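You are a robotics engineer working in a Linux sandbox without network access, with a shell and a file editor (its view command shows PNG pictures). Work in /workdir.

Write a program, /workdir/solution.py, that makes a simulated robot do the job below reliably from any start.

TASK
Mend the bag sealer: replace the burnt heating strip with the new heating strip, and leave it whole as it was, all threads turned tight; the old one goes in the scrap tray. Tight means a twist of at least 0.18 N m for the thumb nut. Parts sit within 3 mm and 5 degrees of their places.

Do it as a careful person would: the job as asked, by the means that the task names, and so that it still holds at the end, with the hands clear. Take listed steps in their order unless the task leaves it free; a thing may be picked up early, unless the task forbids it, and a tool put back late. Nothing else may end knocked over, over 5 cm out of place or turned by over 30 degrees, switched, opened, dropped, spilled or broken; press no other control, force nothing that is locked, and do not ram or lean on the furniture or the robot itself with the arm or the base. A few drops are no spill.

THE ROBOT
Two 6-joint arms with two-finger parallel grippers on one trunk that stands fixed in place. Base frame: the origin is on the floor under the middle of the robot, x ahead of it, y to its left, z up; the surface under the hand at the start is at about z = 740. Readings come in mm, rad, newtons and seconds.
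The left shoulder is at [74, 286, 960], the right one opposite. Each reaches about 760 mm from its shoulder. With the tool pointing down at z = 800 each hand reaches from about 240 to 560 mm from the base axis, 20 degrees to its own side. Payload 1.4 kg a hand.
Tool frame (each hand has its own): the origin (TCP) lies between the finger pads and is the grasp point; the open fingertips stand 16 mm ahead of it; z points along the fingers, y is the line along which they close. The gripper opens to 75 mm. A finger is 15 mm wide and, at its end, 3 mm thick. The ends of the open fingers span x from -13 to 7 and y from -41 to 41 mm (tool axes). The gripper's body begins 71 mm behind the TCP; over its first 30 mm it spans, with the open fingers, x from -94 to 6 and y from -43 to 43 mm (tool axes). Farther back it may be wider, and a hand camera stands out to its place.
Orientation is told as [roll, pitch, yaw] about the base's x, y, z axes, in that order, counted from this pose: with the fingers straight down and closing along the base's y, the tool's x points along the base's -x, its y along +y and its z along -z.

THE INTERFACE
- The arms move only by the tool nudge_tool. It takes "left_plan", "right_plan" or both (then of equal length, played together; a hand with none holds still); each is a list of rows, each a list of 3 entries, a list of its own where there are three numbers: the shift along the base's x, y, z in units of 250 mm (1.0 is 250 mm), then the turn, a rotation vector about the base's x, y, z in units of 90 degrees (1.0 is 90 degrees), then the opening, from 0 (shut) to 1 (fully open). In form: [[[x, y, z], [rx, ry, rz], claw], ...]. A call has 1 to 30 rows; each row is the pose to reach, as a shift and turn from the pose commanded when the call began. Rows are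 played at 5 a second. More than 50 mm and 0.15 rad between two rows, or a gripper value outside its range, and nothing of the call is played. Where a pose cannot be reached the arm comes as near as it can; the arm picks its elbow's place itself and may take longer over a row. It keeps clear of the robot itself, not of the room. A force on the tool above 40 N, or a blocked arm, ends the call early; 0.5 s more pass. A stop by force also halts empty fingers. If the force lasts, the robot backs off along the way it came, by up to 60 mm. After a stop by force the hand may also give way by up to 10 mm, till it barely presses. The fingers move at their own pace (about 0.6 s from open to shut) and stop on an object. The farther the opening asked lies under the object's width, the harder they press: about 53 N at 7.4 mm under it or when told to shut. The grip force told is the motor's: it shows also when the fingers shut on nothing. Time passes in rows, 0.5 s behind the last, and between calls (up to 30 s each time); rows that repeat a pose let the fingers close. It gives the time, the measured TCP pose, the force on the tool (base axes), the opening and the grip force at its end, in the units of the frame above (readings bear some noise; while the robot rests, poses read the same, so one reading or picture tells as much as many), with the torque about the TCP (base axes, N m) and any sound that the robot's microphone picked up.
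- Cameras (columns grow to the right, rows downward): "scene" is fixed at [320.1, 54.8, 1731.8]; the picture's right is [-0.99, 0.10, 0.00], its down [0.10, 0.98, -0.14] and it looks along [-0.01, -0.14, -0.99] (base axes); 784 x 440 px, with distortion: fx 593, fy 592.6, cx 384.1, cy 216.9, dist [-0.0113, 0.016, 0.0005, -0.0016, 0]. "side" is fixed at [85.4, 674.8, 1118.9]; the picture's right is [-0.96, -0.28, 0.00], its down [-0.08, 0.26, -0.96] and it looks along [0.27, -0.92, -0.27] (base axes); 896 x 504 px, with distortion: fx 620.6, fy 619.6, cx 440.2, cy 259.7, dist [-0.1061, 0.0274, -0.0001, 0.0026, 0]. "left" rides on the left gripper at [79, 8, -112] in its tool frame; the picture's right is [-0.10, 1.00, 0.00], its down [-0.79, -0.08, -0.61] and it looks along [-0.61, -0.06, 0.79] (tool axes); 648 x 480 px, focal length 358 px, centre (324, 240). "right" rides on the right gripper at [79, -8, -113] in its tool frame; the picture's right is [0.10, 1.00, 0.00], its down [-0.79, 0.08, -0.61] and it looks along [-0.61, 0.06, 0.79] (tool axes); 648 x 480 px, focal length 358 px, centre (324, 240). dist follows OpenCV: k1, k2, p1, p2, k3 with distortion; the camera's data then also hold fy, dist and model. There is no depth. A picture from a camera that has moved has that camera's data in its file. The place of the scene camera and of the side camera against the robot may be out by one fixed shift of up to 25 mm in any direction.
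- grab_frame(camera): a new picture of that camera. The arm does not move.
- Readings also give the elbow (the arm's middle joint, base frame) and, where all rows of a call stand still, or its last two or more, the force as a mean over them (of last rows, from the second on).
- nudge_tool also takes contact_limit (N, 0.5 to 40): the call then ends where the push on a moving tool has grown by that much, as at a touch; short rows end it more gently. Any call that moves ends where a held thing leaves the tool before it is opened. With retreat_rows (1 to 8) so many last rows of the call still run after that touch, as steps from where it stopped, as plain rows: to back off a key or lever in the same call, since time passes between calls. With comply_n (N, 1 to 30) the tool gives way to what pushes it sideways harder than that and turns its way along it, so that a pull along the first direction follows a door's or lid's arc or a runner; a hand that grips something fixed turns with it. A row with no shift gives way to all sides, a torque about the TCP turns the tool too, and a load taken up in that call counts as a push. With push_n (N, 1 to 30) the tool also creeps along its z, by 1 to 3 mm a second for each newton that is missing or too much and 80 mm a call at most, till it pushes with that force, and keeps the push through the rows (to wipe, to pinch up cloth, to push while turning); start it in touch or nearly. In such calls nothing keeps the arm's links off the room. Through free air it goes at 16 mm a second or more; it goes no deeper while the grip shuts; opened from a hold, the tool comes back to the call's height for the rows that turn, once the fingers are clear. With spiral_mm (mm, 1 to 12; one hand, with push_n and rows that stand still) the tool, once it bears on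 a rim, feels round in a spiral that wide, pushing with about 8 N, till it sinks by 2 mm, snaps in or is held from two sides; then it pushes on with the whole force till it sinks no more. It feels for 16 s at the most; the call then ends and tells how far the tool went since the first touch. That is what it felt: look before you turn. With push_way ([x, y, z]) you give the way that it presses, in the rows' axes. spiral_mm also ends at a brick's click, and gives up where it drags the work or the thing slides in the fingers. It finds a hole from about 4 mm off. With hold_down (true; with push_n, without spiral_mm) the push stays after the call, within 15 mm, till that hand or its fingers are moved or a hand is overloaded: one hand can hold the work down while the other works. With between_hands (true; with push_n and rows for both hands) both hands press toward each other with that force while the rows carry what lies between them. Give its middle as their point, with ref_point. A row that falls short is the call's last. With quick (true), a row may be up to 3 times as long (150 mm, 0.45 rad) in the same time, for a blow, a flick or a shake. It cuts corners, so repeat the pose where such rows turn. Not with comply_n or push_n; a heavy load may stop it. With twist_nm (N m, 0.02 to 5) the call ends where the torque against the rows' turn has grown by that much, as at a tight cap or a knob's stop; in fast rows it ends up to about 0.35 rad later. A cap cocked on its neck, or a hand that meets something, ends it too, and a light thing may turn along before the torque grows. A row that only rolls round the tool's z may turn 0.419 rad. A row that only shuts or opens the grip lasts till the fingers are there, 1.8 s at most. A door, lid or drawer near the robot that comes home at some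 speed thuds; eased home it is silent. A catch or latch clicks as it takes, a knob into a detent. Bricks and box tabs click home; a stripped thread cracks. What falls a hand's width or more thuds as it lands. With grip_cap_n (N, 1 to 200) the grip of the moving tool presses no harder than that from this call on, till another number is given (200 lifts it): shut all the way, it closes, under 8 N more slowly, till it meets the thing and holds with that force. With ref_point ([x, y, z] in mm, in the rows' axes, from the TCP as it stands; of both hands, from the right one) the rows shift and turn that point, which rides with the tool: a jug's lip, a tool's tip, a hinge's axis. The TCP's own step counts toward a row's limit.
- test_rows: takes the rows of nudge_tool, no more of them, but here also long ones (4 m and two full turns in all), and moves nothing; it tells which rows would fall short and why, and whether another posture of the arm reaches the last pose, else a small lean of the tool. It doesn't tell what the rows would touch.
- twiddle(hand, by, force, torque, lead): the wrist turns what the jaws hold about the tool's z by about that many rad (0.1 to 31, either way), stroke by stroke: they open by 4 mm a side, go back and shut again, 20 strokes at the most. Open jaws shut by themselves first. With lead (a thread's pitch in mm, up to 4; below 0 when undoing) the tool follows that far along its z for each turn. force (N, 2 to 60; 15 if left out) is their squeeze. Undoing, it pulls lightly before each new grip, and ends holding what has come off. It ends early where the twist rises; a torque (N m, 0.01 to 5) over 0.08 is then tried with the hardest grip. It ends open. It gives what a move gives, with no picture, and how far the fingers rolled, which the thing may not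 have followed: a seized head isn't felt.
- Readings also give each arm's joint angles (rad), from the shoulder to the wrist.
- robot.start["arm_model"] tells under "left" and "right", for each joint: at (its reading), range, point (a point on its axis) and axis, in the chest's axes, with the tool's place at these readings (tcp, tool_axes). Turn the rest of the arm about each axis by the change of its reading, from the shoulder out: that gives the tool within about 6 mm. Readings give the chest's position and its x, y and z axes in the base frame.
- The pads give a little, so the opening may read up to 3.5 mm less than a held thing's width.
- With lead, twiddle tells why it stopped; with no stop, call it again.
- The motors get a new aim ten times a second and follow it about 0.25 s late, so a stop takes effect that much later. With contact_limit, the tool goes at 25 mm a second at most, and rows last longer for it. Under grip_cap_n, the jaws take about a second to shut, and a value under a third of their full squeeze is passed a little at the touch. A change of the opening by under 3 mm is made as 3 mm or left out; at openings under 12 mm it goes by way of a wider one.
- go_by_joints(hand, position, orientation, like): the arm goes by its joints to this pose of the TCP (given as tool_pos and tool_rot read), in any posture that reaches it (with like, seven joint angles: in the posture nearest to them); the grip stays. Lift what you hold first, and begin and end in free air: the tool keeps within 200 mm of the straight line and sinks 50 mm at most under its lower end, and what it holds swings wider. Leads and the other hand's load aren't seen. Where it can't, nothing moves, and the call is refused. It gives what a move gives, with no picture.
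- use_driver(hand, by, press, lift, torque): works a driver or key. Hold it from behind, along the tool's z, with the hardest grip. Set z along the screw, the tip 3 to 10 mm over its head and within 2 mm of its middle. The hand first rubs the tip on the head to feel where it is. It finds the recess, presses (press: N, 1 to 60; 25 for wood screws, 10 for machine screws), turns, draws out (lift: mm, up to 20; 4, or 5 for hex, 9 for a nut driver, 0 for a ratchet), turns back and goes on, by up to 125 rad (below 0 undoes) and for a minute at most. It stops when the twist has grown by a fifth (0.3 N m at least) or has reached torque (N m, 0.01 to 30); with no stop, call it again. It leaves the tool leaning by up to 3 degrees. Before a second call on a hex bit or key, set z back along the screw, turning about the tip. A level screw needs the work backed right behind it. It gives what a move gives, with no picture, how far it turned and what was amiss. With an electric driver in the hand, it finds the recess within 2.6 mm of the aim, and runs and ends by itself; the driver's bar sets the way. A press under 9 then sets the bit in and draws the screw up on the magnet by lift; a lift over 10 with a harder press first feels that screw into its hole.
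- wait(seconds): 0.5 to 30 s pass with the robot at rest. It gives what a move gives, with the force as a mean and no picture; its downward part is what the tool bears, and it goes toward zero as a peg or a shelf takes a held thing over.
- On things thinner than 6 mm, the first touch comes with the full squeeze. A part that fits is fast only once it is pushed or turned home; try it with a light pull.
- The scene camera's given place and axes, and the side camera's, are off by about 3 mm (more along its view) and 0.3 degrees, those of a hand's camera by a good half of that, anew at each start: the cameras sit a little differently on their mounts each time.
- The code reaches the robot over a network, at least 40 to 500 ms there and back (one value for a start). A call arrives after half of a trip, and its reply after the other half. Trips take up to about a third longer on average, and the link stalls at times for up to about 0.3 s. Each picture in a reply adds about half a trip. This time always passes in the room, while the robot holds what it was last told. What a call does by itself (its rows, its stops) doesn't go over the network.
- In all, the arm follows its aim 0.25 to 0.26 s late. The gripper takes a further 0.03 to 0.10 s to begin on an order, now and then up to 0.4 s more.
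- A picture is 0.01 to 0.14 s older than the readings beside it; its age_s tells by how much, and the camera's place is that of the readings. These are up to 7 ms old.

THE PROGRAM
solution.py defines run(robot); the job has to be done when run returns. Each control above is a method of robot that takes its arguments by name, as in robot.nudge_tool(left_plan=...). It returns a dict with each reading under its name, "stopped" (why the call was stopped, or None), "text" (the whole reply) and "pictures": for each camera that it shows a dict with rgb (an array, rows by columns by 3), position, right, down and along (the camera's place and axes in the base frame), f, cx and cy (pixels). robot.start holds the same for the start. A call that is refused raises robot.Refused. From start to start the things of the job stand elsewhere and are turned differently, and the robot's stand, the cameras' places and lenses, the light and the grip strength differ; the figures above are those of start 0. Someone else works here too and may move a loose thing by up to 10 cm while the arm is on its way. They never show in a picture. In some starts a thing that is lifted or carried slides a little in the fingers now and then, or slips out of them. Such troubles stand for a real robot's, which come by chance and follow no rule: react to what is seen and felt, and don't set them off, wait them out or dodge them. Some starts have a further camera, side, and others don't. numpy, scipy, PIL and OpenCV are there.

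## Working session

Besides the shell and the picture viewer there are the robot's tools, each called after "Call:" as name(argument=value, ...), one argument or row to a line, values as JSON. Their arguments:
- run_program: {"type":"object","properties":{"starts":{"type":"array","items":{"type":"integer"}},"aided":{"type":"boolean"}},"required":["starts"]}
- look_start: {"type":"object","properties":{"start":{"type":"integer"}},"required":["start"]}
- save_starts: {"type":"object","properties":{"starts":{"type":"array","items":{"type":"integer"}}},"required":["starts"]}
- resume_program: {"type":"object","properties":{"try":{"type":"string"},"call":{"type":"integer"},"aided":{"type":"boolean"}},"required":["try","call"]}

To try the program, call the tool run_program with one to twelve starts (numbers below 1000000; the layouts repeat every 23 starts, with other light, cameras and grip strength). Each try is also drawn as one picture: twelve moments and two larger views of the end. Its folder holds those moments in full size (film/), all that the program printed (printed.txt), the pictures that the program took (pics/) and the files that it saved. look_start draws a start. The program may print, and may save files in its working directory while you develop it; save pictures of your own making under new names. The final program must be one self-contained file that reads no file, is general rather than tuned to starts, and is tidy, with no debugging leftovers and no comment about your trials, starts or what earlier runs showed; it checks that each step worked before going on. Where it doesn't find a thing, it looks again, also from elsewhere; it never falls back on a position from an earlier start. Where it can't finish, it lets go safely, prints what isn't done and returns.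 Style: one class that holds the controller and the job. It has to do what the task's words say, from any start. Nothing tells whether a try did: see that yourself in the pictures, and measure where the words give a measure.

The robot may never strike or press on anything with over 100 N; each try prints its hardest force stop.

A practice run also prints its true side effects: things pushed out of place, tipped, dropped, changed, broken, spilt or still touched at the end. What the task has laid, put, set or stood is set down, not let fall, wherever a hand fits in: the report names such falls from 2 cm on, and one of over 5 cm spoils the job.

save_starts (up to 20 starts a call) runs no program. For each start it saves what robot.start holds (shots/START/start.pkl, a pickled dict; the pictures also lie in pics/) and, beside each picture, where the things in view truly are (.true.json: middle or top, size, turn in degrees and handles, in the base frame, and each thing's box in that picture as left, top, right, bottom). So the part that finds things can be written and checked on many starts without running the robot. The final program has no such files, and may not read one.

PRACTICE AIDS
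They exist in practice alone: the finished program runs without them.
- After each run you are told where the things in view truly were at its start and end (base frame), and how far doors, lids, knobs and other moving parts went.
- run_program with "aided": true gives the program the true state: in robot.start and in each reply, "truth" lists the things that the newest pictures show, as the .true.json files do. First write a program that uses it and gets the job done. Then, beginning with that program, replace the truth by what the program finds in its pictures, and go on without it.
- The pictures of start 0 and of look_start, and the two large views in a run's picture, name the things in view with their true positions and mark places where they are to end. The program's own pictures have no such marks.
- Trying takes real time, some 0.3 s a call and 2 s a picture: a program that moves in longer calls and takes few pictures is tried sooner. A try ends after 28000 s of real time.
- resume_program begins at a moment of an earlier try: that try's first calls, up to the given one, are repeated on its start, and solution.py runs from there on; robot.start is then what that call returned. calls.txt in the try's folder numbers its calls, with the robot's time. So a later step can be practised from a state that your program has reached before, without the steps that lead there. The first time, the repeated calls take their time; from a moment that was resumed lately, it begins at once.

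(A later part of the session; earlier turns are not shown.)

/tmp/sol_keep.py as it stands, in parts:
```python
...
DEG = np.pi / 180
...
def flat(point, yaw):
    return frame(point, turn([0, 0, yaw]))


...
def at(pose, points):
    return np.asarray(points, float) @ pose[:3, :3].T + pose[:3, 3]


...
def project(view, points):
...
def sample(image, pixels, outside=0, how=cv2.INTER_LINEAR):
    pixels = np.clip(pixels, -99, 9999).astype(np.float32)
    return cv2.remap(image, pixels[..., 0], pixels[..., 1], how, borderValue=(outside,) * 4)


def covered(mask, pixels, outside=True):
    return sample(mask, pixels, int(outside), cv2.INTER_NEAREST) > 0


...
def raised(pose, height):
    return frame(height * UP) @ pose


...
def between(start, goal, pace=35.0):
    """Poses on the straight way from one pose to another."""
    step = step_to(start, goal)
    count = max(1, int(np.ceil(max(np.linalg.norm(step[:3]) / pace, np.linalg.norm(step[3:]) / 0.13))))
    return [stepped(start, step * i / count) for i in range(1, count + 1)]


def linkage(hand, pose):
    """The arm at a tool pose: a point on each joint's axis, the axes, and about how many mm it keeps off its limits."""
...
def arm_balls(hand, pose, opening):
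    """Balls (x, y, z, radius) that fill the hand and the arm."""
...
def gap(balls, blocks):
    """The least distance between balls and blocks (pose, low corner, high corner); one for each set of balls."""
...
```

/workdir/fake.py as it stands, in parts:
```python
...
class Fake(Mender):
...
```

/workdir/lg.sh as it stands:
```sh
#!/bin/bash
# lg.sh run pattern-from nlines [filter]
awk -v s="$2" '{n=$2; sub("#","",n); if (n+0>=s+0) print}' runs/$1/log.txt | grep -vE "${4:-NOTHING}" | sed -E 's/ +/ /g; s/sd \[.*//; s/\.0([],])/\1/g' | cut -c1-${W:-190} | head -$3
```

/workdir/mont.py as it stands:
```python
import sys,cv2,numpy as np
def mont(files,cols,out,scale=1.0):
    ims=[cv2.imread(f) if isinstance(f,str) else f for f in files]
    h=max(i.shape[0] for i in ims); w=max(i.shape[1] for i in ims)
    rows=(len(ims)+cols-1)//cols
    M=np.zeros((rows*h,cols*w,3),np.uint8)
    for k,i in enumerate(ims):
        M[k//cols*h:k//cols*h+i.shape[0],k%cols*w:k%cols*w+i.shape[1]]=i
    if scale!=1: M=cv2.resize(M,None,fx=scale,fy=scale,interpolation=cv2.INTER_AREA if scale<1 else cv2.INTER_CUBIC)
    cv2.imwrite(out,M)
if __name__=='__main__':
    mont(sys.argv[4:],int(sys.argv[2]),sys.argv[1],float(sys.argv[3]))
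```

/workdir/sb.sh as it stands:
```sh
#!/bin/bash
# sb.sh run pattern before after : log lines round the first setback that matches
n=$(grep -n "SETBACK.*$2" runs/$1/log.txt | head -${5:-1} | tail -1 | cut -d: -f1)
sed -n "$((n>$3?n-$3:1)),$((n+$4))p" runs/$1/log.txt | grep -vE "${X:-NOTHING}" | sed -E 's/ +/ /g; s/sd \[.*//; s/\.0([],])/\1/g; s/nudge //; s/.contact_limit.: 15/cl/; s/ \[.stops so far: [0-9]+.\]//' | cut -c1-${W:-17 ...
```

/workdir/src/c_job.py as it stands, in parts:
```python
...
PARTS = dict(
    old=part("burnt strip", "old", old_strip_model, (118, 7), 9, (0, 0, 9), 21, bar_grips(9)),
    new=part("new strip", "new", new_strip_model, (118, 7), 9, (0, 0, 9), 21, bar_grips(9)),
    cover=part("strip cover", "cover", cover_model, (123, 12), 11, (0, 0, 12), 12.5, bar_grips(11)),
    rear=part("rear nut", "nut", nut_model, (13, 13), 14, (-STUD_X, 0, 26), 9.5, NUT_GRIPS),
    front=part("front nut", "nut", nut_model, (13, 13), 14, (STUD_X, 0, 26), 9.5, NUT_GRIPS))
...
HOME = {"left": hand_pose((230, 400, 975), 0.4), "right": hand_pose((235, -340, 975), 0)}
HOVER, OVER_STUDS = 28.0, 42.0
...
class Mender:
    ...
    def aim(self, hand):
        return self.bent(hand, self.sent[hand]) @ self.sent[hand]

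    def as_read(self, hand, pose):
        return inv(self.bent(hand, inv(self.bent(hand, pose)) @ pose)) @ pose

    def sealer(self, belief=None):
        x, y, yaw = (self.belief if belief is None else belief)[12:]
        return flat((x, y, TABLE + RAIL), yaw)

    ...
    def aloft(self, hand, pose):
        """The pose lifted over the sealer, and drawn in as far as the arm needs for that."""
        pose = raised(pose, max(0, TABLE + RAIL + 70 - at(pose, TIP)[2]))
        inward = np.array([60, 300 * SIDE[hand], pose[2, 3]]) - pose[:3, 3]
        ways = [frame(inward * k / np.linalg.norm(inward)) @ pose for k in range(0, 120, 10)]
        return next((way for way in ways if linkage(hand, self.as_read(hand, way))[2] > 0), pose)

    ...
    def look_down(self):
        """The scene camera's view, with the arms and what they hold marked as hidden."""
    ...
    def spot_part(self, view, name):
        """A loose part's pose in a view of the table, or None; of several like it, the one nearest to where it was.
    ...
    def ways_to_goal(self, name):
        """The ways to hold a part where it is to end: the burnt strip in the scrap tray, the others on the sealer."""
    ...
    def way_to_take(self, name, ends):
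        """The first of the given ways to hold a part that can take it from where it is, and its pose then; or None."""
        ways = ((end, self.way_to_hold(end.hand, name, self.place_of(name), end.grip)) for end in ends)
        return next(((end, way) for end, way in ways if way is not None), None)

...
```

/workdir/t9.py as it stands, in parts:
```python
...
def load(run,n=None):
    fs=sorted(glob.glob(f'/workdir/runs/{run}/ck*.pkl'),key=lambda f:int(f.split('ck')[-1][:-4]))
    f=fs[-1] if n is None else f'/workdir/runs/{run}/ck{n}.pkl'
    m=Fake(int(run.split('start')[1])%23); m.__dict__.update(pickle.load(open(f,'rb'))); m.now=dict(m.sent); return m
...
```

```bash
cd /workdir && grep -nE "SETBACK|CHECKPOINT|above|peck|down|held" runs/035_start77/log.txt | sed -n '/screw_on/,$p' | sed -E 's/ +/ /g' | cut -c1-100 | head -90
```

```text
813: 996.6 #465 CHECKPOINT screw_on 465
829:1012.2 #474 CHECKPOINT lift 474
834:1017.5 #476 held [-0.6 0.1 6. ] [-180. -14.5 180. ]
841:1023.8 #480 above 0 [ 0.88 1.06 -13.76]
846:1030.3 #484 above 1 [ 0.62 1.22 -12.01]
851:1037.0 #488 above 2 [ -0.63 -0.51 -15.45]
853:1038.8 #489 peck [-1.5 0.08 -7.98]
855:1040.1 #490 down [-1.28 -0.32 -7.78]
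860:1047.6 #494 above 3 [ 0.08 0.74 -12.8 ]
862:1049.4 #495 peck [-0.24 -0.31 -8.1 ]
864:1050.7 #496 down [-0.41 -0.14 -7.95]
869:1057.9 #500 above 4 [ 0.55 0.4 -12.02]
871:1059.7 #501 peck [ 0.54 -0.16 -8.02]
873:1061.0 #502 down [ 0.32 0.24 -7.72]
878:1068.5 #506 above 5 [ 0.72 -0.01 -12.68]
880:1070.3 #507 peck [-1.57 0.25 -7.81]
882:1071.7 #508 down [-1.21 -0.5 -7.79]
887:1079.3 #512 above 6 [ 0.23 0.9 -9.42]
889:1080.9 #513 peck [ 0.72 -0.71 -7.94]
891:1082.3 #514 down [ 0.48 -0.42 -7.66]
896:1089.6 #518 above 7 [ 0. 0.02 -14.02]
898:1091.4 #519 peck [ 0.21 1.5 -7.86]
900:1092.8 #520 down [ 0.44 0.89 -7.76]
905:1100.3 #524 above 8 [ 0.12 0.01 -13.62]
907:1102.0 #525 peck [-2.58 -0.41 -8.14]
909:1103.4 #526 down [-2.38 -0.56 -7.94]
914:1110.5 #530 above 9 [ 0.4 0.95 -10.61]
916:1112.3 #531 peck [ 1.82 -0.61 -8.17]
918:1113.6 #532 down [ 1.57 -0.22 -7.99]
923:1121.2 #536 above 10 [ -0. -0.25 -13.53]
925:1123.0 #537 peck [-1.29 1.17 -7.8 ]
927:1124.4 #538 down [-0.53 -0.85 -7.53]
932:1131.9 #542 above 11 [ 0.13 1.21 -12.71]
934:1133.7 #543 peck [-0.85 -1.8 -7.97]
936:1135.0 #544 down [-1.41 -1.36 -7.68]
941:1142.1 #548 above 12 [ 0.95 0.15 -12. ]
943:1143.9 #549 peck [ 2.02 0.93 -8.38]
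945:1145.2 #550 down [ 1.24 0.6 -7.88]
950:1152.8 #554 above 13 [ -0.01 0.41 -12.06]
952:1154.5 #555 peck [-3.4 0.19 -7.73]
954:1155.9 #556 down [-2.83 -0.83 -7.69]
959:1163.0 #560 above 14 [ -0.02 0.1 -11.12]
961:1164.7 #561 peck [ 0.94 -2.26 -8.09]
963:1166.1 #562 down [ 0.26 -0.75 -7.99]
968:1173.6 #566 above 15 [ -0.98 -0.4 -15.37]
970:1175.3 #567 peck [-0.11 3. -7.95]
972:1176.7 #568 down [ 0.02 2.1 -7.75]
977:1184.2 #572 above 16 [ -0.44 1.04 -12.86]
979:1186.0 #573 peck [-1.88 -1.26 -7.98]
981:1187.4 #574 down [-1.93 -1.13 -7.9 ]
986:1194.5 #578 above 17 [ -0.48 0.29 -14.33]
988:1196.2 #579 peck [ 2.29 -0.89 -8.28]
990:1197.6 #580 down [ 1.13 -0.23 -7.8 ]
992:1200.6 #581 !! SETBACK onto_stud the rear nut doesn't go onto its stud
1005:1210.8 #588 held [-0.7 0.2 6.2] [-180. -15.9 180. ]
1011:1218.8 #593 CHECKPOINT put 593
1021:1221.6 #597 CHECKPOINT regroup 597
1022:1221.6 #597 CHECKPOINT regroup 597
1038:1242.1 #606 CHECKPOINT lift 606
1044:1248.6 #609 held [-1.2 0.1 6.4] [-179.5 -14. 179.7]
1051:1254.6 #613 above 0 [ 0.56 -0.25 -12.74]
1053:1256.4 #614 peck [-1.29 -0.4 -3.65]
1055:1257.8 #615 down [-1.18 -0.7 -3.55]
1057:1262.1 #616 CHECKPOINT start_nut 616
1128:1400.7 #662 CHECKPOINT screw_on 662
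```

```bash
cd /workdir && python mont.py v/a.png 2 1 runs/035_start74/fit036.jpg runs/035_start74/fit037.jpg; W=230 ./lg.sh 035_start77 474 22; W=230 ./lg.sh 035_start77 606 18; ls runs/035_start77/pics | grep png | tail -12 | tr '\n' ' '
```

```text
1012.2 #474 nudge r n8 d[ 1.3 -0.2 27.4] r[ 0. 0.2 -0. ] -> [396.7, -328.9, 781.1] F[-0.1, -0.5, -0.2] M[0.02, -0.03, 0.01] w24.2 52N 
1012.2 #474 CHECKPOINT lift 474
1012.2 #474 > start_nut rear
1017.5 #475 nudge r n21 d[ 94.8 187.8 94.3] r[ 0. -0.5 25.3] -> [493.6, -137.7, 880.3] F[0.1, 0.3, -0.1] M[-0.03, 0.03, -0.01] w24.2 52N 
1017.5 #476 locate 200 nut_model span 3.0 share 0.85 chg [ 0.16 0.15 0.58 0.05 -0.33 -0. ] 
1017.5 #476 locate 201 nut_model span 12 share 0.78 chg [ 0.04 0.14 0.69 0.18 -0.42 -0. ] 
1017.5 #476 held [-0.6 0.1 6. ] [-180. -14.5 180. ]
1017.5 #476 locate 202 sealer_model span 8 share 0.92 chg [-1.48 1.5 -0.29 0.14 0. -0.42] 
1017.5 #476 > onto_stud
1020.0 #477 nudge r n5 d[-3.2 -5.1 -9.9] r[-0.1 0.7 0.4] -> [489.7, -144.4, 868.1] F[-0.7, 0.4, -0.2] M[0.03, -0.01, -0.02] w24.2 52N 
1021.4 #478 nudge r n3 d[ 0.4 0.8 -2.8] r[ 0.3 -0.1 -0.1] -> [488.8, -144.1, 865.9] F[-0.2, 0.8, -1.2] M[-0.02, 0, -0.01] w24.2 52N 
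1022.7 #479 nudge r n2 d[ 0.7 0.6 -2.8] r[ 0.3 -0.1 -0.2] -> [489.3, -142.7, 861.4] F[-1, 0.1, -0.8] M[0.03, -0.03, 0] w24.2 52N 
1023.8 #480 nudge r n2 d[ 0.5 -0. -2.1] r[-0.4 0.2 -0. ] -> [489.5, -143.7, 861.6] F[-0.5, -0.8, -0.6] M[0, 0.01, 0] w24.2 52N 
1023.8 #480 above 0 [ 0.88 1.06 -13.76]
1025.8 #481 nudge r n6 d[ 0.4 0.4 14.5] r[-0.4 0.1 0.1] -> [490.3, -143.2, 872.7] F[-1.2, 0.1, 0.2] M[0.04, 0, -0.01] w24.2 52N 
1027.7 #482 nudge r n5 d[-0. -0. -9.] r[ 0. 0. -0.] -> [491.7, -143.1, 868.2] F[-0.2, 0, 0.6] M[-0.03, 0.01, -0.01] w24.2 52N 
1029.1 #483 nudge r n3 d[-0.6 0.1 -3.8] r[ 0.1 -0.3 0.1] -> [489.1, -143.7, 860.2] F[0.7, 0.7, 0] M[-0.02, 0.02, -0.01] w24.2 52N 
1030.3 #484 nudge r n2 d[ 0.6 0.4 -1.6] r[ 0.1 -0.3 0.1] -> [489.8, -143.8, 859.9] F[-0.8, 0.1, 0.7] M[0.02, 0.01, 0.02] w24.2 52N 
1030.3 #484 above 1 [ 0.62 1.22 -12.01]
1032.5 #485 nudge r n7 d[ 0.3 0.4 15.2] r[-0. -0.1 0.1] -> [490.9, -143.4, 871.8] F[0.7, 0.4, 0.4] M[-0.02, 0, 0] w24.2 52N 
1034.2 #486 nudge r n5 d[ 0. -0.7 -9. ] r[ 0. 0. -0.] -> [491.9, -143.4, 867.1] F[0.2, -0.5, 0.4] M[-0.01, -0.01, 0] w24.2 51N 
1035.6 #487 nudge r n3 d[-0.7 -0.1 -3.3] r[ 0.2 0.4 -0. ] -> [491.2, -143.6, 863.9] F[1.4, 0.5, -0.6] M[0, 0.02, -0.02] w24.2 52N 
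1242.1 #606 nudge r n8 d[ 0.6 -0.8 27.6] r[-0.2 0.2 -0.2] -> [227.4, -340, 783.4] F[-0.1, -0.5, -0.7] M[0.02, 0.02, -0.01] w24.0 52N 
1242.1 #606 CHECKPOINT lift 606
1242.1 #606 > start_nut rear
1247.6 #607 nudge r n22 d[262.4 197.7 92. ] r[ 2.6 -0.4 108.3] -> [493.2, -143.4, 880.3] F[0.7, 0, 0.4] M[-0.04, -0.01, 0] w23.9 52N 
1248.6 #608 nudge r n1 d[-2.8 1.2 -3.7] r[-0.2 0.5 0.2] -> [490.3, -142.1, 875.4] F[1, 0, -0.5] M[-0.01, 0.01, 0] w23.9 52N 
1248.6 #609 locate 214 nut_model span 3.0 share 0.69 chg [ 0.66 0.12 0.48 0.18 -1.21 0. ] 
1248.6 #609 locate 215 nut_model span 12 share 0.78 chg [ 0.74 0.1 0.48 0.19 -2. 0. ] 
1248.6 #609 held [-1.2 0.1 6.4] [-179.5 -14. 179.7]
1248.6 #609 locate 216 sealer_model span 8 share 0.91 chg [ 1.76 1. -0.13 0.07 -0.06 -0.02] 
1248.6 #609 > onto_stud
1250.7 #610 nudge r n3 d[-1.6 1.2 -5.3] r[-0.5 1.1 -0. ] -> [487.5, -140.7, 870.2] F[-0.6, -0.2, 0] M[-0.01, -0.03, -0.01] w23.9 53N 
1252.1 #611 nudge r n3 d[ 0.6 -0.1 -3.8] r[-0. -0.2 0. ] -> [489.2, -140.3, 868.2] F[-0.6, 0.1, -0.1] M[-0.02, 0.01, 0.01] w23.9 52N 
1253.4 #612 nudge r n3 d[-0.2 -0.3 -3.6] r[-0.2 0.2 -0.1] -> [487.3, -141, 863.1] F[-0.3, -0.2, 0] M[-0.02, -0.01, 0.03] w23.9 52N 
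1254.6 #613 nudge r n2 d[ 0.6 -0. -2.7] r[-0.1 -0.1 -0.1] -> [488.2, -140.6, 860.9] F[-0.1, 0.1, -0.9] M[0.01, 0, -0.02] w23.9 52N 
1254.6 #613 above 0 [ 0.56 -0.25 -12.74]
1256.4 #614 nudge r n5 d[ 0.2 -0.2 -10.1] r[-0.2 0.1 0. ] -> [490, -140.5, 851.8] F[0.1, -1.2, 1.8] M[0.37, -0.04, 0.01] w23.9 52N 
1256.4 #614 peck [-1.29 -0.4 -3.65]
1257.8 #615 nudge r n3 d[-0. -0. -5.] r[ 0. 0. -0.] -> [489.9, -140.2, 851.7] F[1, -1, 3.8] M[0.4, 0.04, -0.02] w23.9 52N 
640_left.png 641_right.png 643_right.png 650_scene.png 651_left.png 652_right.png 654_right.png 656_right.png 664_right.png 721_scene.png 722_left.png 723_right.png 
```

View /workdir/v/a.png

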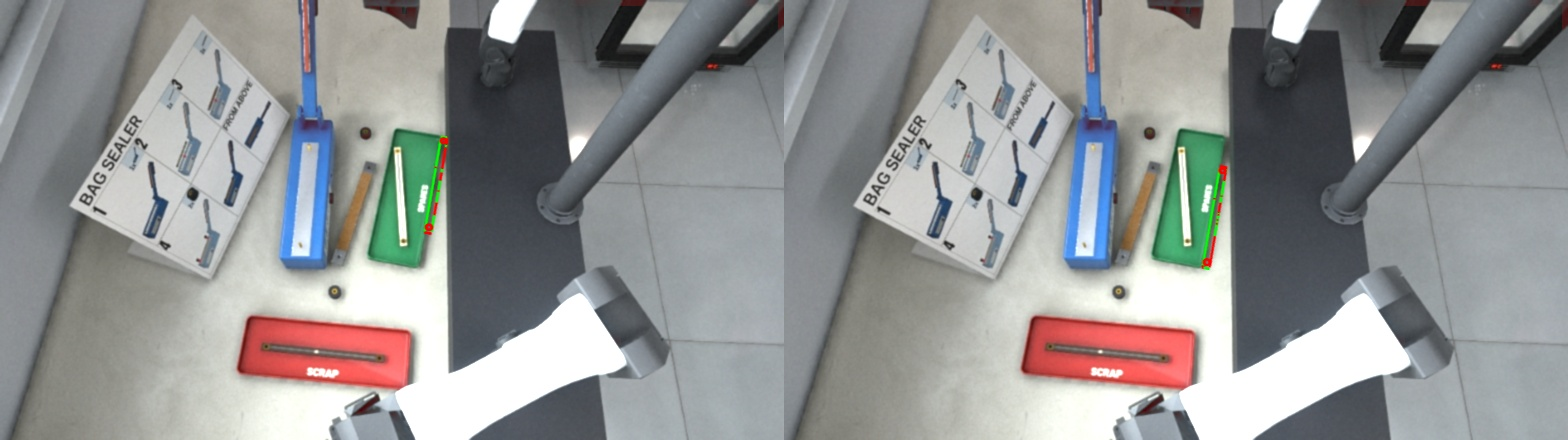

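```bash
cd /workdir && python mont.py v/a.png 2 1 runs/035_start77/fit202.jpg runs/035_start77/fit216.jpg; grep -E "locate (202|216) " runs/035_start77/log.txt | sed -E 's/ +/ /g'
```

```text
1017.5 #476 locate 202 sealer_model span 8 share 0.92 chg [-1.48 1.5 -0.29 0.14 0. -0.42] sd [0.06 0.25 0.38 0.15 0.14 0.1 ]
1248.6 #609 locate 216 sealer_model span 8 share 0.91 chg [ 1.76 1. -0.13 0.07 -0.06 -0.02] sd [0.06 0.27 0.4 0.15 0.14 0.11]
```

View /workdir/v/a.png

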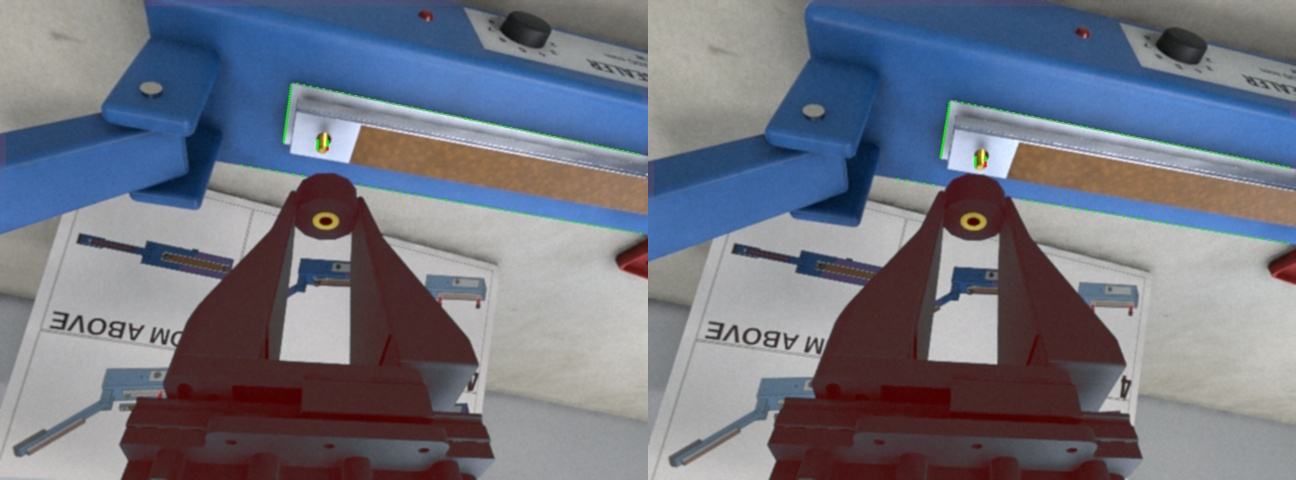

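```bash
cd /workdir && grep -B1 -E " down " runs/035_start77/log.txt | sed -n '/1040.1/,$p' | grep nudge | sed -E 's/ +/ /g; s/.*-> //' | cut -c1-90; echo; python - <<'E'
import json,glob
import numpy as np
for s in (77,):
  for f in sorted(glob.glob(f'runs/035_start{s}/pics/*right.json'))[-9:]:
    j=json.load(open(f)); print(f[-14:], {k:v for k,v in j.items() if k in ('position','age_s','time')})
E
for s in 68 69 70 71 72 73 75 76 78 79; do grep -B1 -E " down " runs/035_start$s/log.txt | tail -5 | sed -E 's/ +/ /g; s/.*-> //' | cut -c1-90 | tr '\n' ' '; echo; done | cut -c1-260
```

```text
[491.7, -142.4, 855.6] F[0.4, 0.1, 4.9] M[0.0, 0.0, 0.02] w24.2 52N 
[490.8, -142.5, 855.8] F[0.2, 0.3, 5.6] M[0.02, 0.03, 0.01] w24.2 52N 
[490.0, -142.9, 855.5] F[-0.1, -0.4, 3.4] M[0.0, 0.0, 0.01] w24.2 52N 
[491.6, -142.2, 855.6] F[0.4, -0.1, 5.6] M[-0.01, 0.0, 0.07] w24.2 52N 
[489.9, -142.2, 855.5] F[0.2, 0.3, 5.2] M[-0.02, 0.04, 0.01] w24.2 52N 
[489.9, -143.5, 855.6] F[-0.8, -0.4, 3.9] M[0.0, -0.01, -0.03] w24.2 52N 
[492.7, -142.2, 855.7] F[0.0, -0.1, 5.5] M[0.01, 0.02, 0.0] w24.1 52N 
[488.8, -142.4, 855.8] F[0.4, 0.8, 5.2] M[0.0, 0.05, -0.04] w24.1 52N 
[491.0, -141.8, 855.4] F[-2.6, -1.2, 5.8] M[0.01, 0.01, -0.01] w24.0 52N 
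[491.7, -141.4, 855.4] F[-0.1, -1.3, 6.0] M[-0.02, 0.0, -0.01] w24.0 52N 
[489.1, -143.2, 855.7] F[-1.1, 0.1, 2.4] M[0.02, 0.0, -0.03] w24.0 52N 
[493.2, -141.9, 855.5] F[0.1, 0.0, 6.3] M[0.01, 0.05, 0.02] w24.0 52N 
[490.1, -141.9, 855.8] F[-0.6, 0.5, 4.3] M[0.01, -0.03, 0.0] w24.0 52N 
[490.3, -144.7, 855.6] F[0.1, -0.2, 4.2] M[0.01, 0.03, 0.02] w24.0 52N 
[492.3, -141.6, 855.7] F[-0.1, -0.8, 4.1] M[0.04, 0.03, 0.0] w24.0 53N 
[489.2, -142.4, 855.6] F[-1.1, -0.3, 2.1] M[-0.01, 0.0, 0.02] w24.0 52N 
[489.9, -140.2, 851.7] F[1.0, -1.0, 3.8] M[0.4, 0.04, -0.02] w23.9 52N 

521_right.json {'position': [292.3, -335.3, 876.1], 'age_s': 0.037}
528_right.json {'position': [404.6, -187.2, 971.3], 'age_s': 0.028}
641_right.json {'position': [156.7, -359.9, 1106.7], 'age_s': 0.025}
643_right.json {'position': [200.5, -441.4, 876.8], 'age_s': 0.017}
652_right.json {'position': [154.1, -361.8, 1106.2], 'age_s': 0.023}
654_right.json {'position': [206.5, -230.8, 881.6], 'age_s': 0.036}
656_right.json {'position': [211.3, -235.6, 874.6], 'age_s': 0.043}
664_right.json {'position': [401.3, -191.8, 966.4], 'age_s': 0.036}
723_right.json {'position': [155.3, -358.0, 1107.1], 'age_s': 0.028}
[482.8, 75.2, 853.1] F[0.0, -0.1, 2.0] M[-0.04, 0.0, -0.01] w24.3 53N   571.5 #252 down [-1.05 0.17 -3.34] -- [482.8, -143.9, 853.5] F[1.0, 0.6, 3.9] M[0.02, 0.03, 0.02] w24.0 53N   737.0 #314 down [-0.95 -0.58 -4.15] 
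[489.2, 10.0, 855.1] F[-0.8, -0.8, 4.7] M[-0.06, 0.11, 0.02] w24.1 53N   585.3 #283 down [-0.18 -1.24 -4.52] -- [464.4, -204.9, 852.5] F[1.0, 0.7, 2.8] M[0.05, 0.02, 0.03] w24.2 54N   744.5 #350 down [-1.33 0.14 -3.51] 
[489.3, 58.4, 855.9] F[0.0, 0.0, 2.0] M[0.13, 0.1, -0.01] w24.1 59N   503.1 #229 down [-0.37 0.94 -3.75] -- [461.3, -149.0, 852.7] F[1.2, 0.4, 5.2] M[-0.01, 0.01, 0.01] w23.8 59N   664.5 #294 down [ 0.08 -0.03 -4.71] 
[442.7, 58.1, 852.6] F[-0.1, 0.8, 3.6] M[0.01, -0.05, -0.02] w24.5 51N   558.8 #270 down [-0.7 0.65 -3.05] -- [455.0, -158.2, 854.2] F[-1.2, 0.4, 4.2] M[-0.05, -0.01, 0.05] w24.3 51N   725.3 #336 down [-0.66 -1.34 -4.21] 
[487.8, 15.5, 853.5] F[-0.6, 1.0, 1.9] M[-0.17, 0.04, -0.01] w23.9 59N   591.6 #254 down [-1.27 -0.37 -3.51] -- [459.3, -198.5, 854.6] F[0.2, 1.4, 5.2] M[-0.1, 0.04, 0.01] w23.7 59N   757.7 #311 down [-1.26 -0.11 -3.62] 
[461.7, 89.5, 852.9] F[2.2, -1.7, 3.3] M[0.03, 0.08, -0.06] w24.1 51N   659.0 #270 down [-1.83 1.17 -2.77] -- [437.3, -125.9, 851.6] F[0.2, 1.4, 1.5] M[-0.05, 0.04, 0.0] w23.8 51N   834.4 #332 down [-1.02 0.21 -3.84] 
[492.6, 14.7, 852.7] F[-1.1, 0.8, 2.8] M[-0.05, 0.01, 0.03] w24.0 54N   579.2 #249 down [-1. 0.84 -3. ] -- [445.6, -194.8, 851.0] F[0.4, 0.4, 3.5] M[0.02, 0.13, 0.01] w23.8 54N   742.4 #309 down [-0.32 -0.91 -3.39] 
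[496.6, -69.0, 855.5] F[0.3, 0.9, 2.3] M[-0.01, 0.13, -0.02] w24.2 51N   530.5 #244 down [-0.05 -0.09 -5.43] -- [412.1, -269.3, 851.6] F[-0.7, -0.1, 5.9] M[0.12, 0.1, 0.02] w24.6 51N   689.3 #303 down [-1.12 -0.1 -4.36] 
[459.9, 0.3, 854.0] F[0.0, -1.1, 3.5] M[0.01, 0.05, -0.01] w24.2 52N   579.8 #284 down [-0.21 1.12 -3.47] -- [425.6, -212.8, 851.7] F[-0.3, 0.4, 3.6] M[0.07, 0.0, 0.02] w24.2 53N   733.4 #344 down [-0.74 -1.05 -3.56] 
[490.0, -257.8, 856.7] F[0.6, 0.5, 6.7] M[-0.04, 0.04, 0.06] w24.0 54N   753.0 #310 down [-0.17 -0.09 -7.85] -- [491.4, -257.8, 852.3] F[0.0, -0.5, 2.0] M[0.07, -0.01, 0.05] w24.0 54N   763.6 #316 down [-1.53 -0.05 -3.46] 
```

```bash
cd /workdir && cat t17.py; cat fake.py | head -60; W=420 X="nudge|locate" ./sb.sh 035_start73 "no free way" 0 40; grep -n "spot" runs/035_start73/log.txt | head -20 | cut -c1-120
```

```text
from fake import *
def pp(T): return '%s %s' % (T[:3, 3].round(0), (Rotation.from_matrix(T[:3, :3]).as_euler('xyz') / DEG).round(0))
m=Fake(10); d=pickle.load(open('runs/032_start33/ck215.pkl','rb')); m.__dict__.update(d); m.now=dict(m.sent)
print({k:pp(v) for k,v in m.lying.items()}, pp(m.sealer()))
ends=m.ways_to_goal('cover'); print([(e.hand,pp(e.pose)) for e in ends])
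end=ends[0]; goal=raised(end.pose,OVER_STUDS)@inv(m.held.pose); start=m.aim('right'); print(pp(start),pp(goal), pp(start@m.held.pose))
blocks=m.blocks(['cover'],True)
def room(pose):
    b=PARTS['cover'].balls.copy(); b[:,:3]=at(pose@m.held.pose,b[:,:3])
    return round(m.room('right',pose,24,blocks),1), round(gap(b,blocks+BODY)+4,1), int(np.argmin([gap(b,[k]) for k in blocks+BODY]))
up=m.aloft('right',start); over=m.aloft('right',goal); print(pp(up),pp(over))
for a,b in ((start,up),(up,over),(over,goal)): print([room(p) for p in [a]+between(a,b,15)])
"""Dry run of the planning with a kinematic stand-in for the robot (dev only)."""
import sys, pickle, json, glob, time, numpy as np
from types import SimpleNamespace as NS
src=''.join(open('/workdir/src/'+f).read() for f in ('a_vision.py','b_arm.py','c_job.py','d_run.py'))
S=NS(); G={'L':lambda *a:0,'tw':lambda *a:0}; exec(compile(src,'sol','exec'),G); globals().update(G)
def truth(s):
    d={}
    for f in glob.glob(f'/workdir/shots/{s}/**/*.true.json',recursive=True):
        for t in json.load(open(f))['things']:
            if 'centre' in t: d.setdefault(t['name'],t)
    return d
class Fake(Mender):
    def __init__(self,s):
        st=pickle.load(open(f'/workdir/shots/{s}/start.pkl','rb')); self.now={}
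        self.state=st
        self.now={h:Mender.reading(self,h) for h in SIDE}
        Mender.__init__(self,NS(start=st,grab_frame=self.grab)); self.T=truth(s); self.notes=[]; self.rows=0
    def reading(self,h): return self.now[h]
    def play(self,hand,poses,openings=None,touching=False,**o):
        openings=np.broadcast_to(self.opening[hand] if openings is None else openings,len(poses)); self.opening[hand]=float(openings[-1])
        for p in poses:
            if linkage(hand,p)[2]<-8: self.notes.append('LIMIT%.0f'%linkage(hand,p)[2]); break
        lf=self.T.get('bag sealer leaflet',dict(centre=(2000,0),yaw=-90,size=(0,0))); Q=flat((*lf['centre'][:2],740),np.radians(lf['yaw'])); Q=Q@flat((0,0,0),np.pi*(Q[0,1]<0))
        blk=[(Q@frame((0,-lf['size'][1]/2,0),turn([-28*DEG,0,0])),(-210,0,0),(210,20,300))]
        self.leaf=min(getattr(self,'leaf',999),min(gap(arm_balls(hand,p,30),blk) for p in poses[::2]+poses[-1:]))
        self.now[hand]=self.sent[hand]=poses[-1]; self.rows+=len(poses)+3.5
        self.state=dict(self.state); self.state[hand+'_finger_force']=0; self.state[f'{hand}_grip_width']=max(self.opening[hand],self.width)
    width=24
    def grasp(self,name,hand,pose): self.width=2*PARTS[name].half[1]-1; Mender.grasp(self,name,hand,pose); self.width=24; self.notes.append(f'{name}:{hand[0]}{np.degrees(np.arccos(-self.tool(hand)[2,2])):.0f}')
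    def check_grip(self): pass
    def look(self,hand): return Mender.look(self,hand) if sys._getframe(1).f_code.co_name in ('look_over','<listcomp>') else None
    def see_sealer(self,v,span=8): return self.sealer()
    def see_part(self,v,name,guess): return guess
    def see_held(self,v): return True
    def comes_off(self,name,hand,pose):
        if 'old' in self.fitted: self.hold(name,hand,pose); del self.fitted[name]; return True
    def moment(self,hand): return 1.0*any(self.fitted.get(n)==0 and n not in self.tight for n in NUTS)
    def check_seat(self,*a): pass
    def is_seated(self,*a): return True
    def tray_moved(self,n): return False
    def find_things(self): self.go_home()
    def plan_turning(self,name):
        p=Mender.plan_turning(self,name); 0; return p
    def put(self,pose,tray=None): self.notes.append('->(%.0f,%.0f)'%(*pose[:2,3],)); Mender.put(self,pose)
    def grab(self,camera):
        p=dict(self.robot.start['pictures'][camera]); p['rgb']=np.full_like(p['rgb'],150)
        if camera!='scene':
            T=self.now[camera]@self.camera[camera]; p.update(position=T[:3,3],right=T[:3,0],down=T[:3,1],along=T[:3,2])
        return dict(pictures={camera:p})
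    def spot_sealer(self,v): return self.sealer()
    def survey(self):
        self.surveyed=True; T=self.T; [self.play(h,[HOME[h]]) for h in SIDE]; self.look_over(); c=T['strip cover']
        self.belief[12:]=*c['centre'][:2],np.radians(c['yaw']+180)
        for k,n in (('spares','spares tray'),('scrap','scrap tray')): self.lying[k]=flat((*T[n]['centre'][:2],744),np.radians(T[n]['yaw']))
        n=T['new heating strip']; self.lying['new']=flat((*n['centre'][:2],n['centre'][2]+4.5),np.radians(n['yaw']))
if __name__=='__main__':
    for s in (map(int,sys.argv[1:]) if sys.argv[1:] else range(23)):
        m=Fake(s); t=time.process_time()
        try: m.run(); r='ok'
        except Setback as e: r='SETBACK '+str(e)
 494.9 #185 !! SETBACK approach no free way for the right hand
 494.9 #185 > regroup
 494.9 #185 > regroup
 494.9 #185 > find_things
 494.9 #188 shift [ 0.23 -9.04 13.71] mount [-0.01 1.96 0.22] [1.39 1.13 0.09] {'spares': '[252. -56. 744.] [ 0. 0. 90.]', 'scrap': '[344. 264. 744.] [ 0. 0. 178.]', 'cover': '[ 528.8 -260.4 751. ] [-0. -0. 97.5]', 'front': '[377.5 128.8 754. ] [-0. 0. 0.]', 'old': '[344.1 262.3 753. ] [ 0. 0. 178.6]', 'rear': '[351.8 -53.7 754. ] [-0. 0. 0.]'}
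 494.9 #188 CHECKPOINT regroup 188
 494.9 #188 CHECKPOINT regroup 188
 494.9 #188 > install cover
 494.9 #188 > fetch cover
 494.9 #188 > approach cover
 520.7 #196 > lift
 523.6 #197 CHECKPOINT lift 197
 529.2 #199 held [-64.5 -0.1 11.2] [-179.9 -4. -179.5]
 529.2 #199 > onto_stud
29:  38.8 #23    spot right [ 525. -200.  751.] [ 0.   0.  82.4] cpu 1.86
31:  38.8 #23    spot left [375. 130. 754.] [   0.     0.  -103.4] cpu 0.41
89: 197.0 #70    spot right [ 525. -200.  751.] [ 0.   0.  82.3] cpu 1.92
91: 197.0 #70    spot right [345. -50. 754.] [  0.    0.  116.3] cpu 0.39
153: 362.9 #123    spot right [ 525. -260.  751.] [ 0.   0.  97.1] cpu 2.23
```

```bash
cd /workdir && cat > t19.py <<'E'
from fake import *
def pp(T): return '%s %s' % (T[:3, 3].round(0), (Rotation.from_matrix(T[:3, :3]).as_euler('xyz') / DEG).round(0))
m=Fake(4); d=pickle.load(open('runs/035_start73/ck184.pkl','rb')); m.__dict__.update(d); m.now=dict(m.sent)
print({k:pp(v) for k,v in m.lying.items()}, pp(m.sealer()))
ends=m.ways_to_goal('cover'); print([(e.hand,pp(e.pose)) for e in ends])
end,way=m.way_to_take('cover',ends); goal=raised(way@end.grip,HOVER); start=m.aim('right'); print(pp(start),pp(goal))
blocks=m.blocks([],True)
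def room(pose):
    return round(m.room('right',pose,32,blocks),1), round(linkage('right',m.as_read('right',pose))[2]), int(np.argmin([gap(arm_balls('right',pose,32),[k]) for k in blocks]))
up=m.aloft('right',start); over=m.aloft('right',goal); print(pp(up),pp(over))
for a,b in ((start,up),(up,over),(over,goal)): print([room(p) for p in [a]+between(a,b,15)])
E
python t19.py | sed 's/np.float64//g'
```

```text
{'spares': '[252. -60. 744.] [ 0.  0. 90.]', 'scrap': '[344. 264. 744.] [  0.   0. 178.]', 'front': '[375. 130. 754.] [   0.    0. -103.]', 'rear': '[345. -50. 754.] [  0.   0. 116.]', 'cover': '[ 525. -260.  751.] [ 0.  0. 97.]', 'old': '[344. 264. 753.] [ 0.  0. -2.]'} [448. -24. 817.] [ 0.  0. 82.]
[('right', '[448. -24. 829.] [ 0.  0. 82.]'), ('left', '[448. -24. 829.] [  0.   0. -98.]'), ('right', '[448. -24. 829.] [ 0.  0. 82.]'), ('left', '[448. -24. 829.] [  0.   0. -98.]'), ('right', '[448. -24. 829.] [ 0.  0. 82.]')]
[ 239. -341.  995.] [-180.    0.  180.] [ 533. -325.  786.] [180.   0. -83.]
[ 239. -341.  995.] [-180.    0.  180.] [ 533. -325.  903.] [180.   0. -83.]
[((39.4), 15, 4), ((39.4), 15, 4)]
[((39.4), 15, 4), ((27.3), 20, 4), ((17.4), 25, 4), ((8.9), 29, 4), ((7.5), 32, 4), ((4.8), 35, 4), ((-6.2), 38, 4), ((-14.0), 40, 4), ((-13.1), 42, 4), ((-25.2), 43, 4), ((-31.3), 44, 4), ((-27.2), 44, 4), ((-24.4), 44, 4), ((-43.4), 44, 4), ((-47.6), 43, 4), ((-36.7), 42, 4), ((-20.6), 40, 4), ((-7.1), 38, 4), ((6.7), 35, 4), ((20.7), 31, 4), ((34.3), 26, 4), ((44.7), 18, 4)]
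[((44.7), 18, 4), ((40.0), 23, 4), ((34.2), 28, 4), ((30.3), 33, 4), ((28.8), 37, 4), ((28.8), 41, 4), ((28.8), 44, 4), ((28.8), 47, 4), ((20.1), 49, 8)]
```

```bash
cd /workdir && grep -n scene runs/035_start74/calls.txt | head -5; cat runs/035_start74/pics/026_scene.json | cut -c1-600; ls runs/035_start74/pics | grep scene.png | head -5; cat > t20.py <<'E'
"""blind detection test on scene pictures of earlier runs"""
from fake import *
import re, os, cv2
def load(f):
    j=json.load(open(f[:-4]+'.json')); j['rgb']=cv2.imread(f)[...,::-1].copy(); return j
def cases(runs):
    for r in runs:
        calls=[int(l.split()[0].strip('.:')) for l in open(r+'/calls.txt') if 'scene' in l]
        pics=sorted(glob.glob(r+'/pics/*_scene.png'))[1:]
        cks=sorted(int(f.split('ck')[-1][:-4]) for f in glob.glob(r+'/ck*.pkl'))
        if len(calls)!=len(pics): continue
        seen=set()
        for c,p in list(zip(calls,pics))[1:]:
            ck=next((k for k in cks if k>=c),cks[-1])
            if ck in seen: continue
            seen.add(ck); yield r,c,p,ck
if __name__=='__main__':
  m=Fake(4); stats={}
  for r,c,p,ck in cases(sorted(f for pat in sys.argv[2:] for f in glob.glob('runs/'+pat))):
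    d=pickle.load(open(f'{r}/ck{ck}.pkl','rb')); m.__dict__.update(d); m.now=dict(m.sent); m.last={}; m.held=None
    if c>ck or abs(c-ck)<4: m.now=dict(HOME)
    pic=load(p); m.robot.grab_frame=lambda camera: dict(pictures={'scene':pic})
    view=m.look_down(); out=[]
    for name in [n for n in m.lying if n in sys.argv[1].split(',')]:
        if name=='old' and 0<ck-c<9 and abs(c-ck)>=4: continue
        ref=m.lying.pop(name); shares=[]
        loc=G['locate']
        def spy(*a,**k):
            f=loc(*a,**k); shares.append((round(float(f.share),2),int(np.linalg.norm((f.pose-ref)[:2,3])))); return f
        G['locate']=spy; got=m.spot_part(view,name); G['locate']=loc
        m.lying[name]=ref
        vis=1-covered(view.blind,project(view,at(ref,PARTS[name].balls[:,:3]))[None]).mean()
        e=None if got is None else int(np.linalg.norm((got-ref)[:2,3]))
        stats.setdefault(name,[]).append((max([s for s,x in shares if x<15],default=0),max([s for s,x in shares if x>40],default=0),vis))
        if (e is None or e>15) and vis>0.7: print(r[5:],p[-13:-10],name,e,shares,round(vis,2))
  for k,v in stats.items():
    v=np.array(v); t=v[v[:,2]>0.9,0]; print(k,len(v),'true',np.percentile(t,[0,5,10,25,50]).round(2),'false',np.percentile(v[:,1],[50,75,90,100]).round(2))
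E
python t20.py old,new,cover,front,rear '035_*' '032_*' '028_*'
```

```text
{"position": [282.0, 387.7, 1693.4], "right": [-0.9991, -0.0418, 0.0], "down": [-0.0385, 0.9201, -0.3897], "along": [0.0163, -0.3893, -0.921], "f": 486.5, "cx": 384.1, "cy": 216.9, "fy": 486.2, "dist": [-0.0113, 0.016, 0.0005, -0.0016, 0], "model": "radial", "age_s": 0.034}
000_scene.png
006_scene.png
023_scene.png
026_scene.png
190_scene.png
```

```bash
cd /workdir && sed -n '1,8p' runs/035_start74/calls.txt | cut -c1-120; grep -c grab runs/035_start74/calls.txt; ls runs/035_start74/pics/*.png | wc -l; ls runs/035_start74/pics | grep png | tr '\n' ' ' | cut -c1-600; grep grab runs/035_start74/calls.txt | cut -d' ' -f1 | tr '\n' ' ' | cut -c1-300
```

```text
1 2.8 s nudge_tool
2 3.2 s grab_frame
3 6.1 s nudge_tool
4 6.5 s grab_frame
5 7.1 s grab_frame
6 7.7 s grab_frame
7 8.3 s grab_frame
8 12.4 s nudge_tool
118
122
000_left.png 000_right.png 000_scene.png 000_side.png 002_left.png 005_right.png 006_scene.png 007_left.png 008_right.png 011_left.png 013_left.png 017_right.png 020_right.png 023_scene.png 024_left.png 025_right.png 026_scene.png 027_left.png 028_right.png 032_left.png 089_left.png 099_right.png 160_right.png 167_right.png 174_right.png 183_left.png 190_scene.png 191_left.png 199_right.png 204_scene.png 205_left.png 206_right.png 207_scene.png 208_left.png 209_right.png 210_scene.png 212_left.png 214_left.png 216_left.png 218_left.png 220_left.png 222_left.png 225_right.png 228_right.png 230_
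2 4 5 6 7 9 11 14 16 18 19 20 21 22 23 26 66 75 126 133 139 147 154 155 163 167 168 169 170 171 172 173 175 177 179 181 183 185 188 190 192 194 196 198 199 200 201 203 205 207 209 211 213 216 218 220 222 224 226 227 228 229 231 233 235 237 239 241 244 246 248 250 252 254 255 256 257 259 261 263 265 
```

```bash
cd /workdir && python - <<'E'
s=open('t20.py').read()
s=s.replace("""calls=[int(l.split()[0].strip('.:')) for l in open(r+'/calls.txt') if 'scene' in l]""","""calls=[int(l.split()[0]) for l in open(r+'/calls.txt') if 'grab' in l]""")
s=s.replace("""pics=sorted(glob.glob(r+'/pics/*_scene.png'))[1:]""","""pics=sorted([f for f in glob.glob(r+'/pics/*.png') if '/000_' not in f],key=lambda f:int(f.split('/')[-1].split('_')[0]))""")
s=s.replace("list(zip(calls,pics))[1:]","[(c,p) for c,p in zip(calls,pics) if 'scene' in p][2:]")
open('t20.py','w').write(s)
E
time python t20.py old,new,cover,front,rear '035_*' '032_*' '028_*'
```

```text
028_start26 467 old 16 [(0.5, 16), (0.48, 18), (0.37, 41)] 1.0
028_start27 286 cover None [] 1.0
028_start27 286 old 32 [(0.49, 0), (0.51, 32), (0.31, 312)] 1.0
028_start28 421 old 19 [(0.55, 19), (0.53, 13), (0.37, 364)] 1.0
028_start31 197 old 189 [(0.36, 0), (0.3, 86), (0.37, 189)] 1.0
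032_start34 398 old 19 [(0.61, 19), (0.51, 14), (0.3, 413)] 1.0
032_start35 393 old 16 [(0.9, 16), (0.55, 32), (0.45, 310)] 1.0
032_start38 194 rear 26 [(0.78, 26), (0.32, 602), (0.24, 583)] 1.0
032_start38 194 cover 22 [(0.95, 22), (0.38, 60), (0.36, 36)] 1.0
032_start39 178 new None [(0.13, 514), (0.12, 256), (0.17, 233)] 0.83
032_start39 344 rear None [(0.58, 8)] 1.0
032_start41 174 rear 18 [(0.75, 18), (0.11, 160), (0.15, 165)] 1.0
032_start42 185 new None [(0.2, 55)] 1.0
032_start44 243 rear None [(0.3, 143)] 1.0
032_start44 243 new 287 [(0.16, 360), (0.4, 287), (0.13, 402), (0.25, 19), (0.14, 41)] 1.0
035_start72 279 old 16 [(0.87, 16), (0.45, 44), (0.4, 24)] 1.0
035_start74 204 old 78 [(0.4, 78), (0.39, 0), (0.11, 169)] 1.0
035_start74 207 old 367 [(0.4, 78), (0.42, 0), (0.51, 367)] 1.0
035_start77 639 old 28 [(0.52, 28), (0.52, 0), (0.37, 303)] 1.0
new 92 true [0.   0.58 0.6  0.64 0.7 ] false [0.2  0.45 0.48 0.53]
front 61 true [0.73 0.76 0.82 0.86 0.88] false [0.19 0.38 0.64 0.71]
rear 67 true [0.   0.43 0.75 0.82 0.88] false [0.22 0.32 0.5  0.67]
cover 57 true [0.   0.93 0.93 0.94 0.95] false [0.37 0.38 0.44 0.47]
old 63 true [0.   0.36 0.38 0.42 0.75] false [0.37 0.4  0.45 0.51]
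real	5m41.995s
user	5m35.229s
sys	0m4.262s
```

```bash
cd /workdir && cat > t21.py <<'E'
"""cache scene cases"""
from t20 import *
m=Fake(4); out=[]
for r,c,p,ck in cases(sorted(f for pat in ('035_*','032_*','028_*') for f in glob.glob('runs/'+pat))):
    d=pickle.load(open(f'{r}/ck{ck}.pkl','rb')); d['overviews']=[]
    home=c>ck or abs(c-ck)<4
    if '035_start74' in r and 'old' in d['lying']: d['lying']['old']=flat((390,277,753),-3*DEG)
    out.append((r,p,home,pickle.dumps(d)))
pickle.dump(out,open('cases.pkl','wb')); print(len(out))
ims=[]
for r,p,home,d in out:
    d=pickle.loads(d)
    if 'old' not in d['lying'] or not home or len(ims)>=24 or (ims and last==r): continue
    last=r; m.__dict__.update(d); m.now=dict(HOME); pic=load(p); m.robot.grab_frame=lambda camera: dict(pictures={'scene':pic}); v=m.look_down()
    xs,ys=np.meshgrid(np.arange(-170,170,1.),np.arange(-40,40,1.)); P=at(d['lying']['old'],np.stack([xs,ys,0*xs],-1))
    ims.append(np.clip(sample(v.rgb,project(v,P),how=cv2.INTER_CUBIC)[...,::-1],0,255).astype('u1'))
from mont import mont; mont(ims,4,'v/a.png')
E
python t21.py
```

```text
138
```

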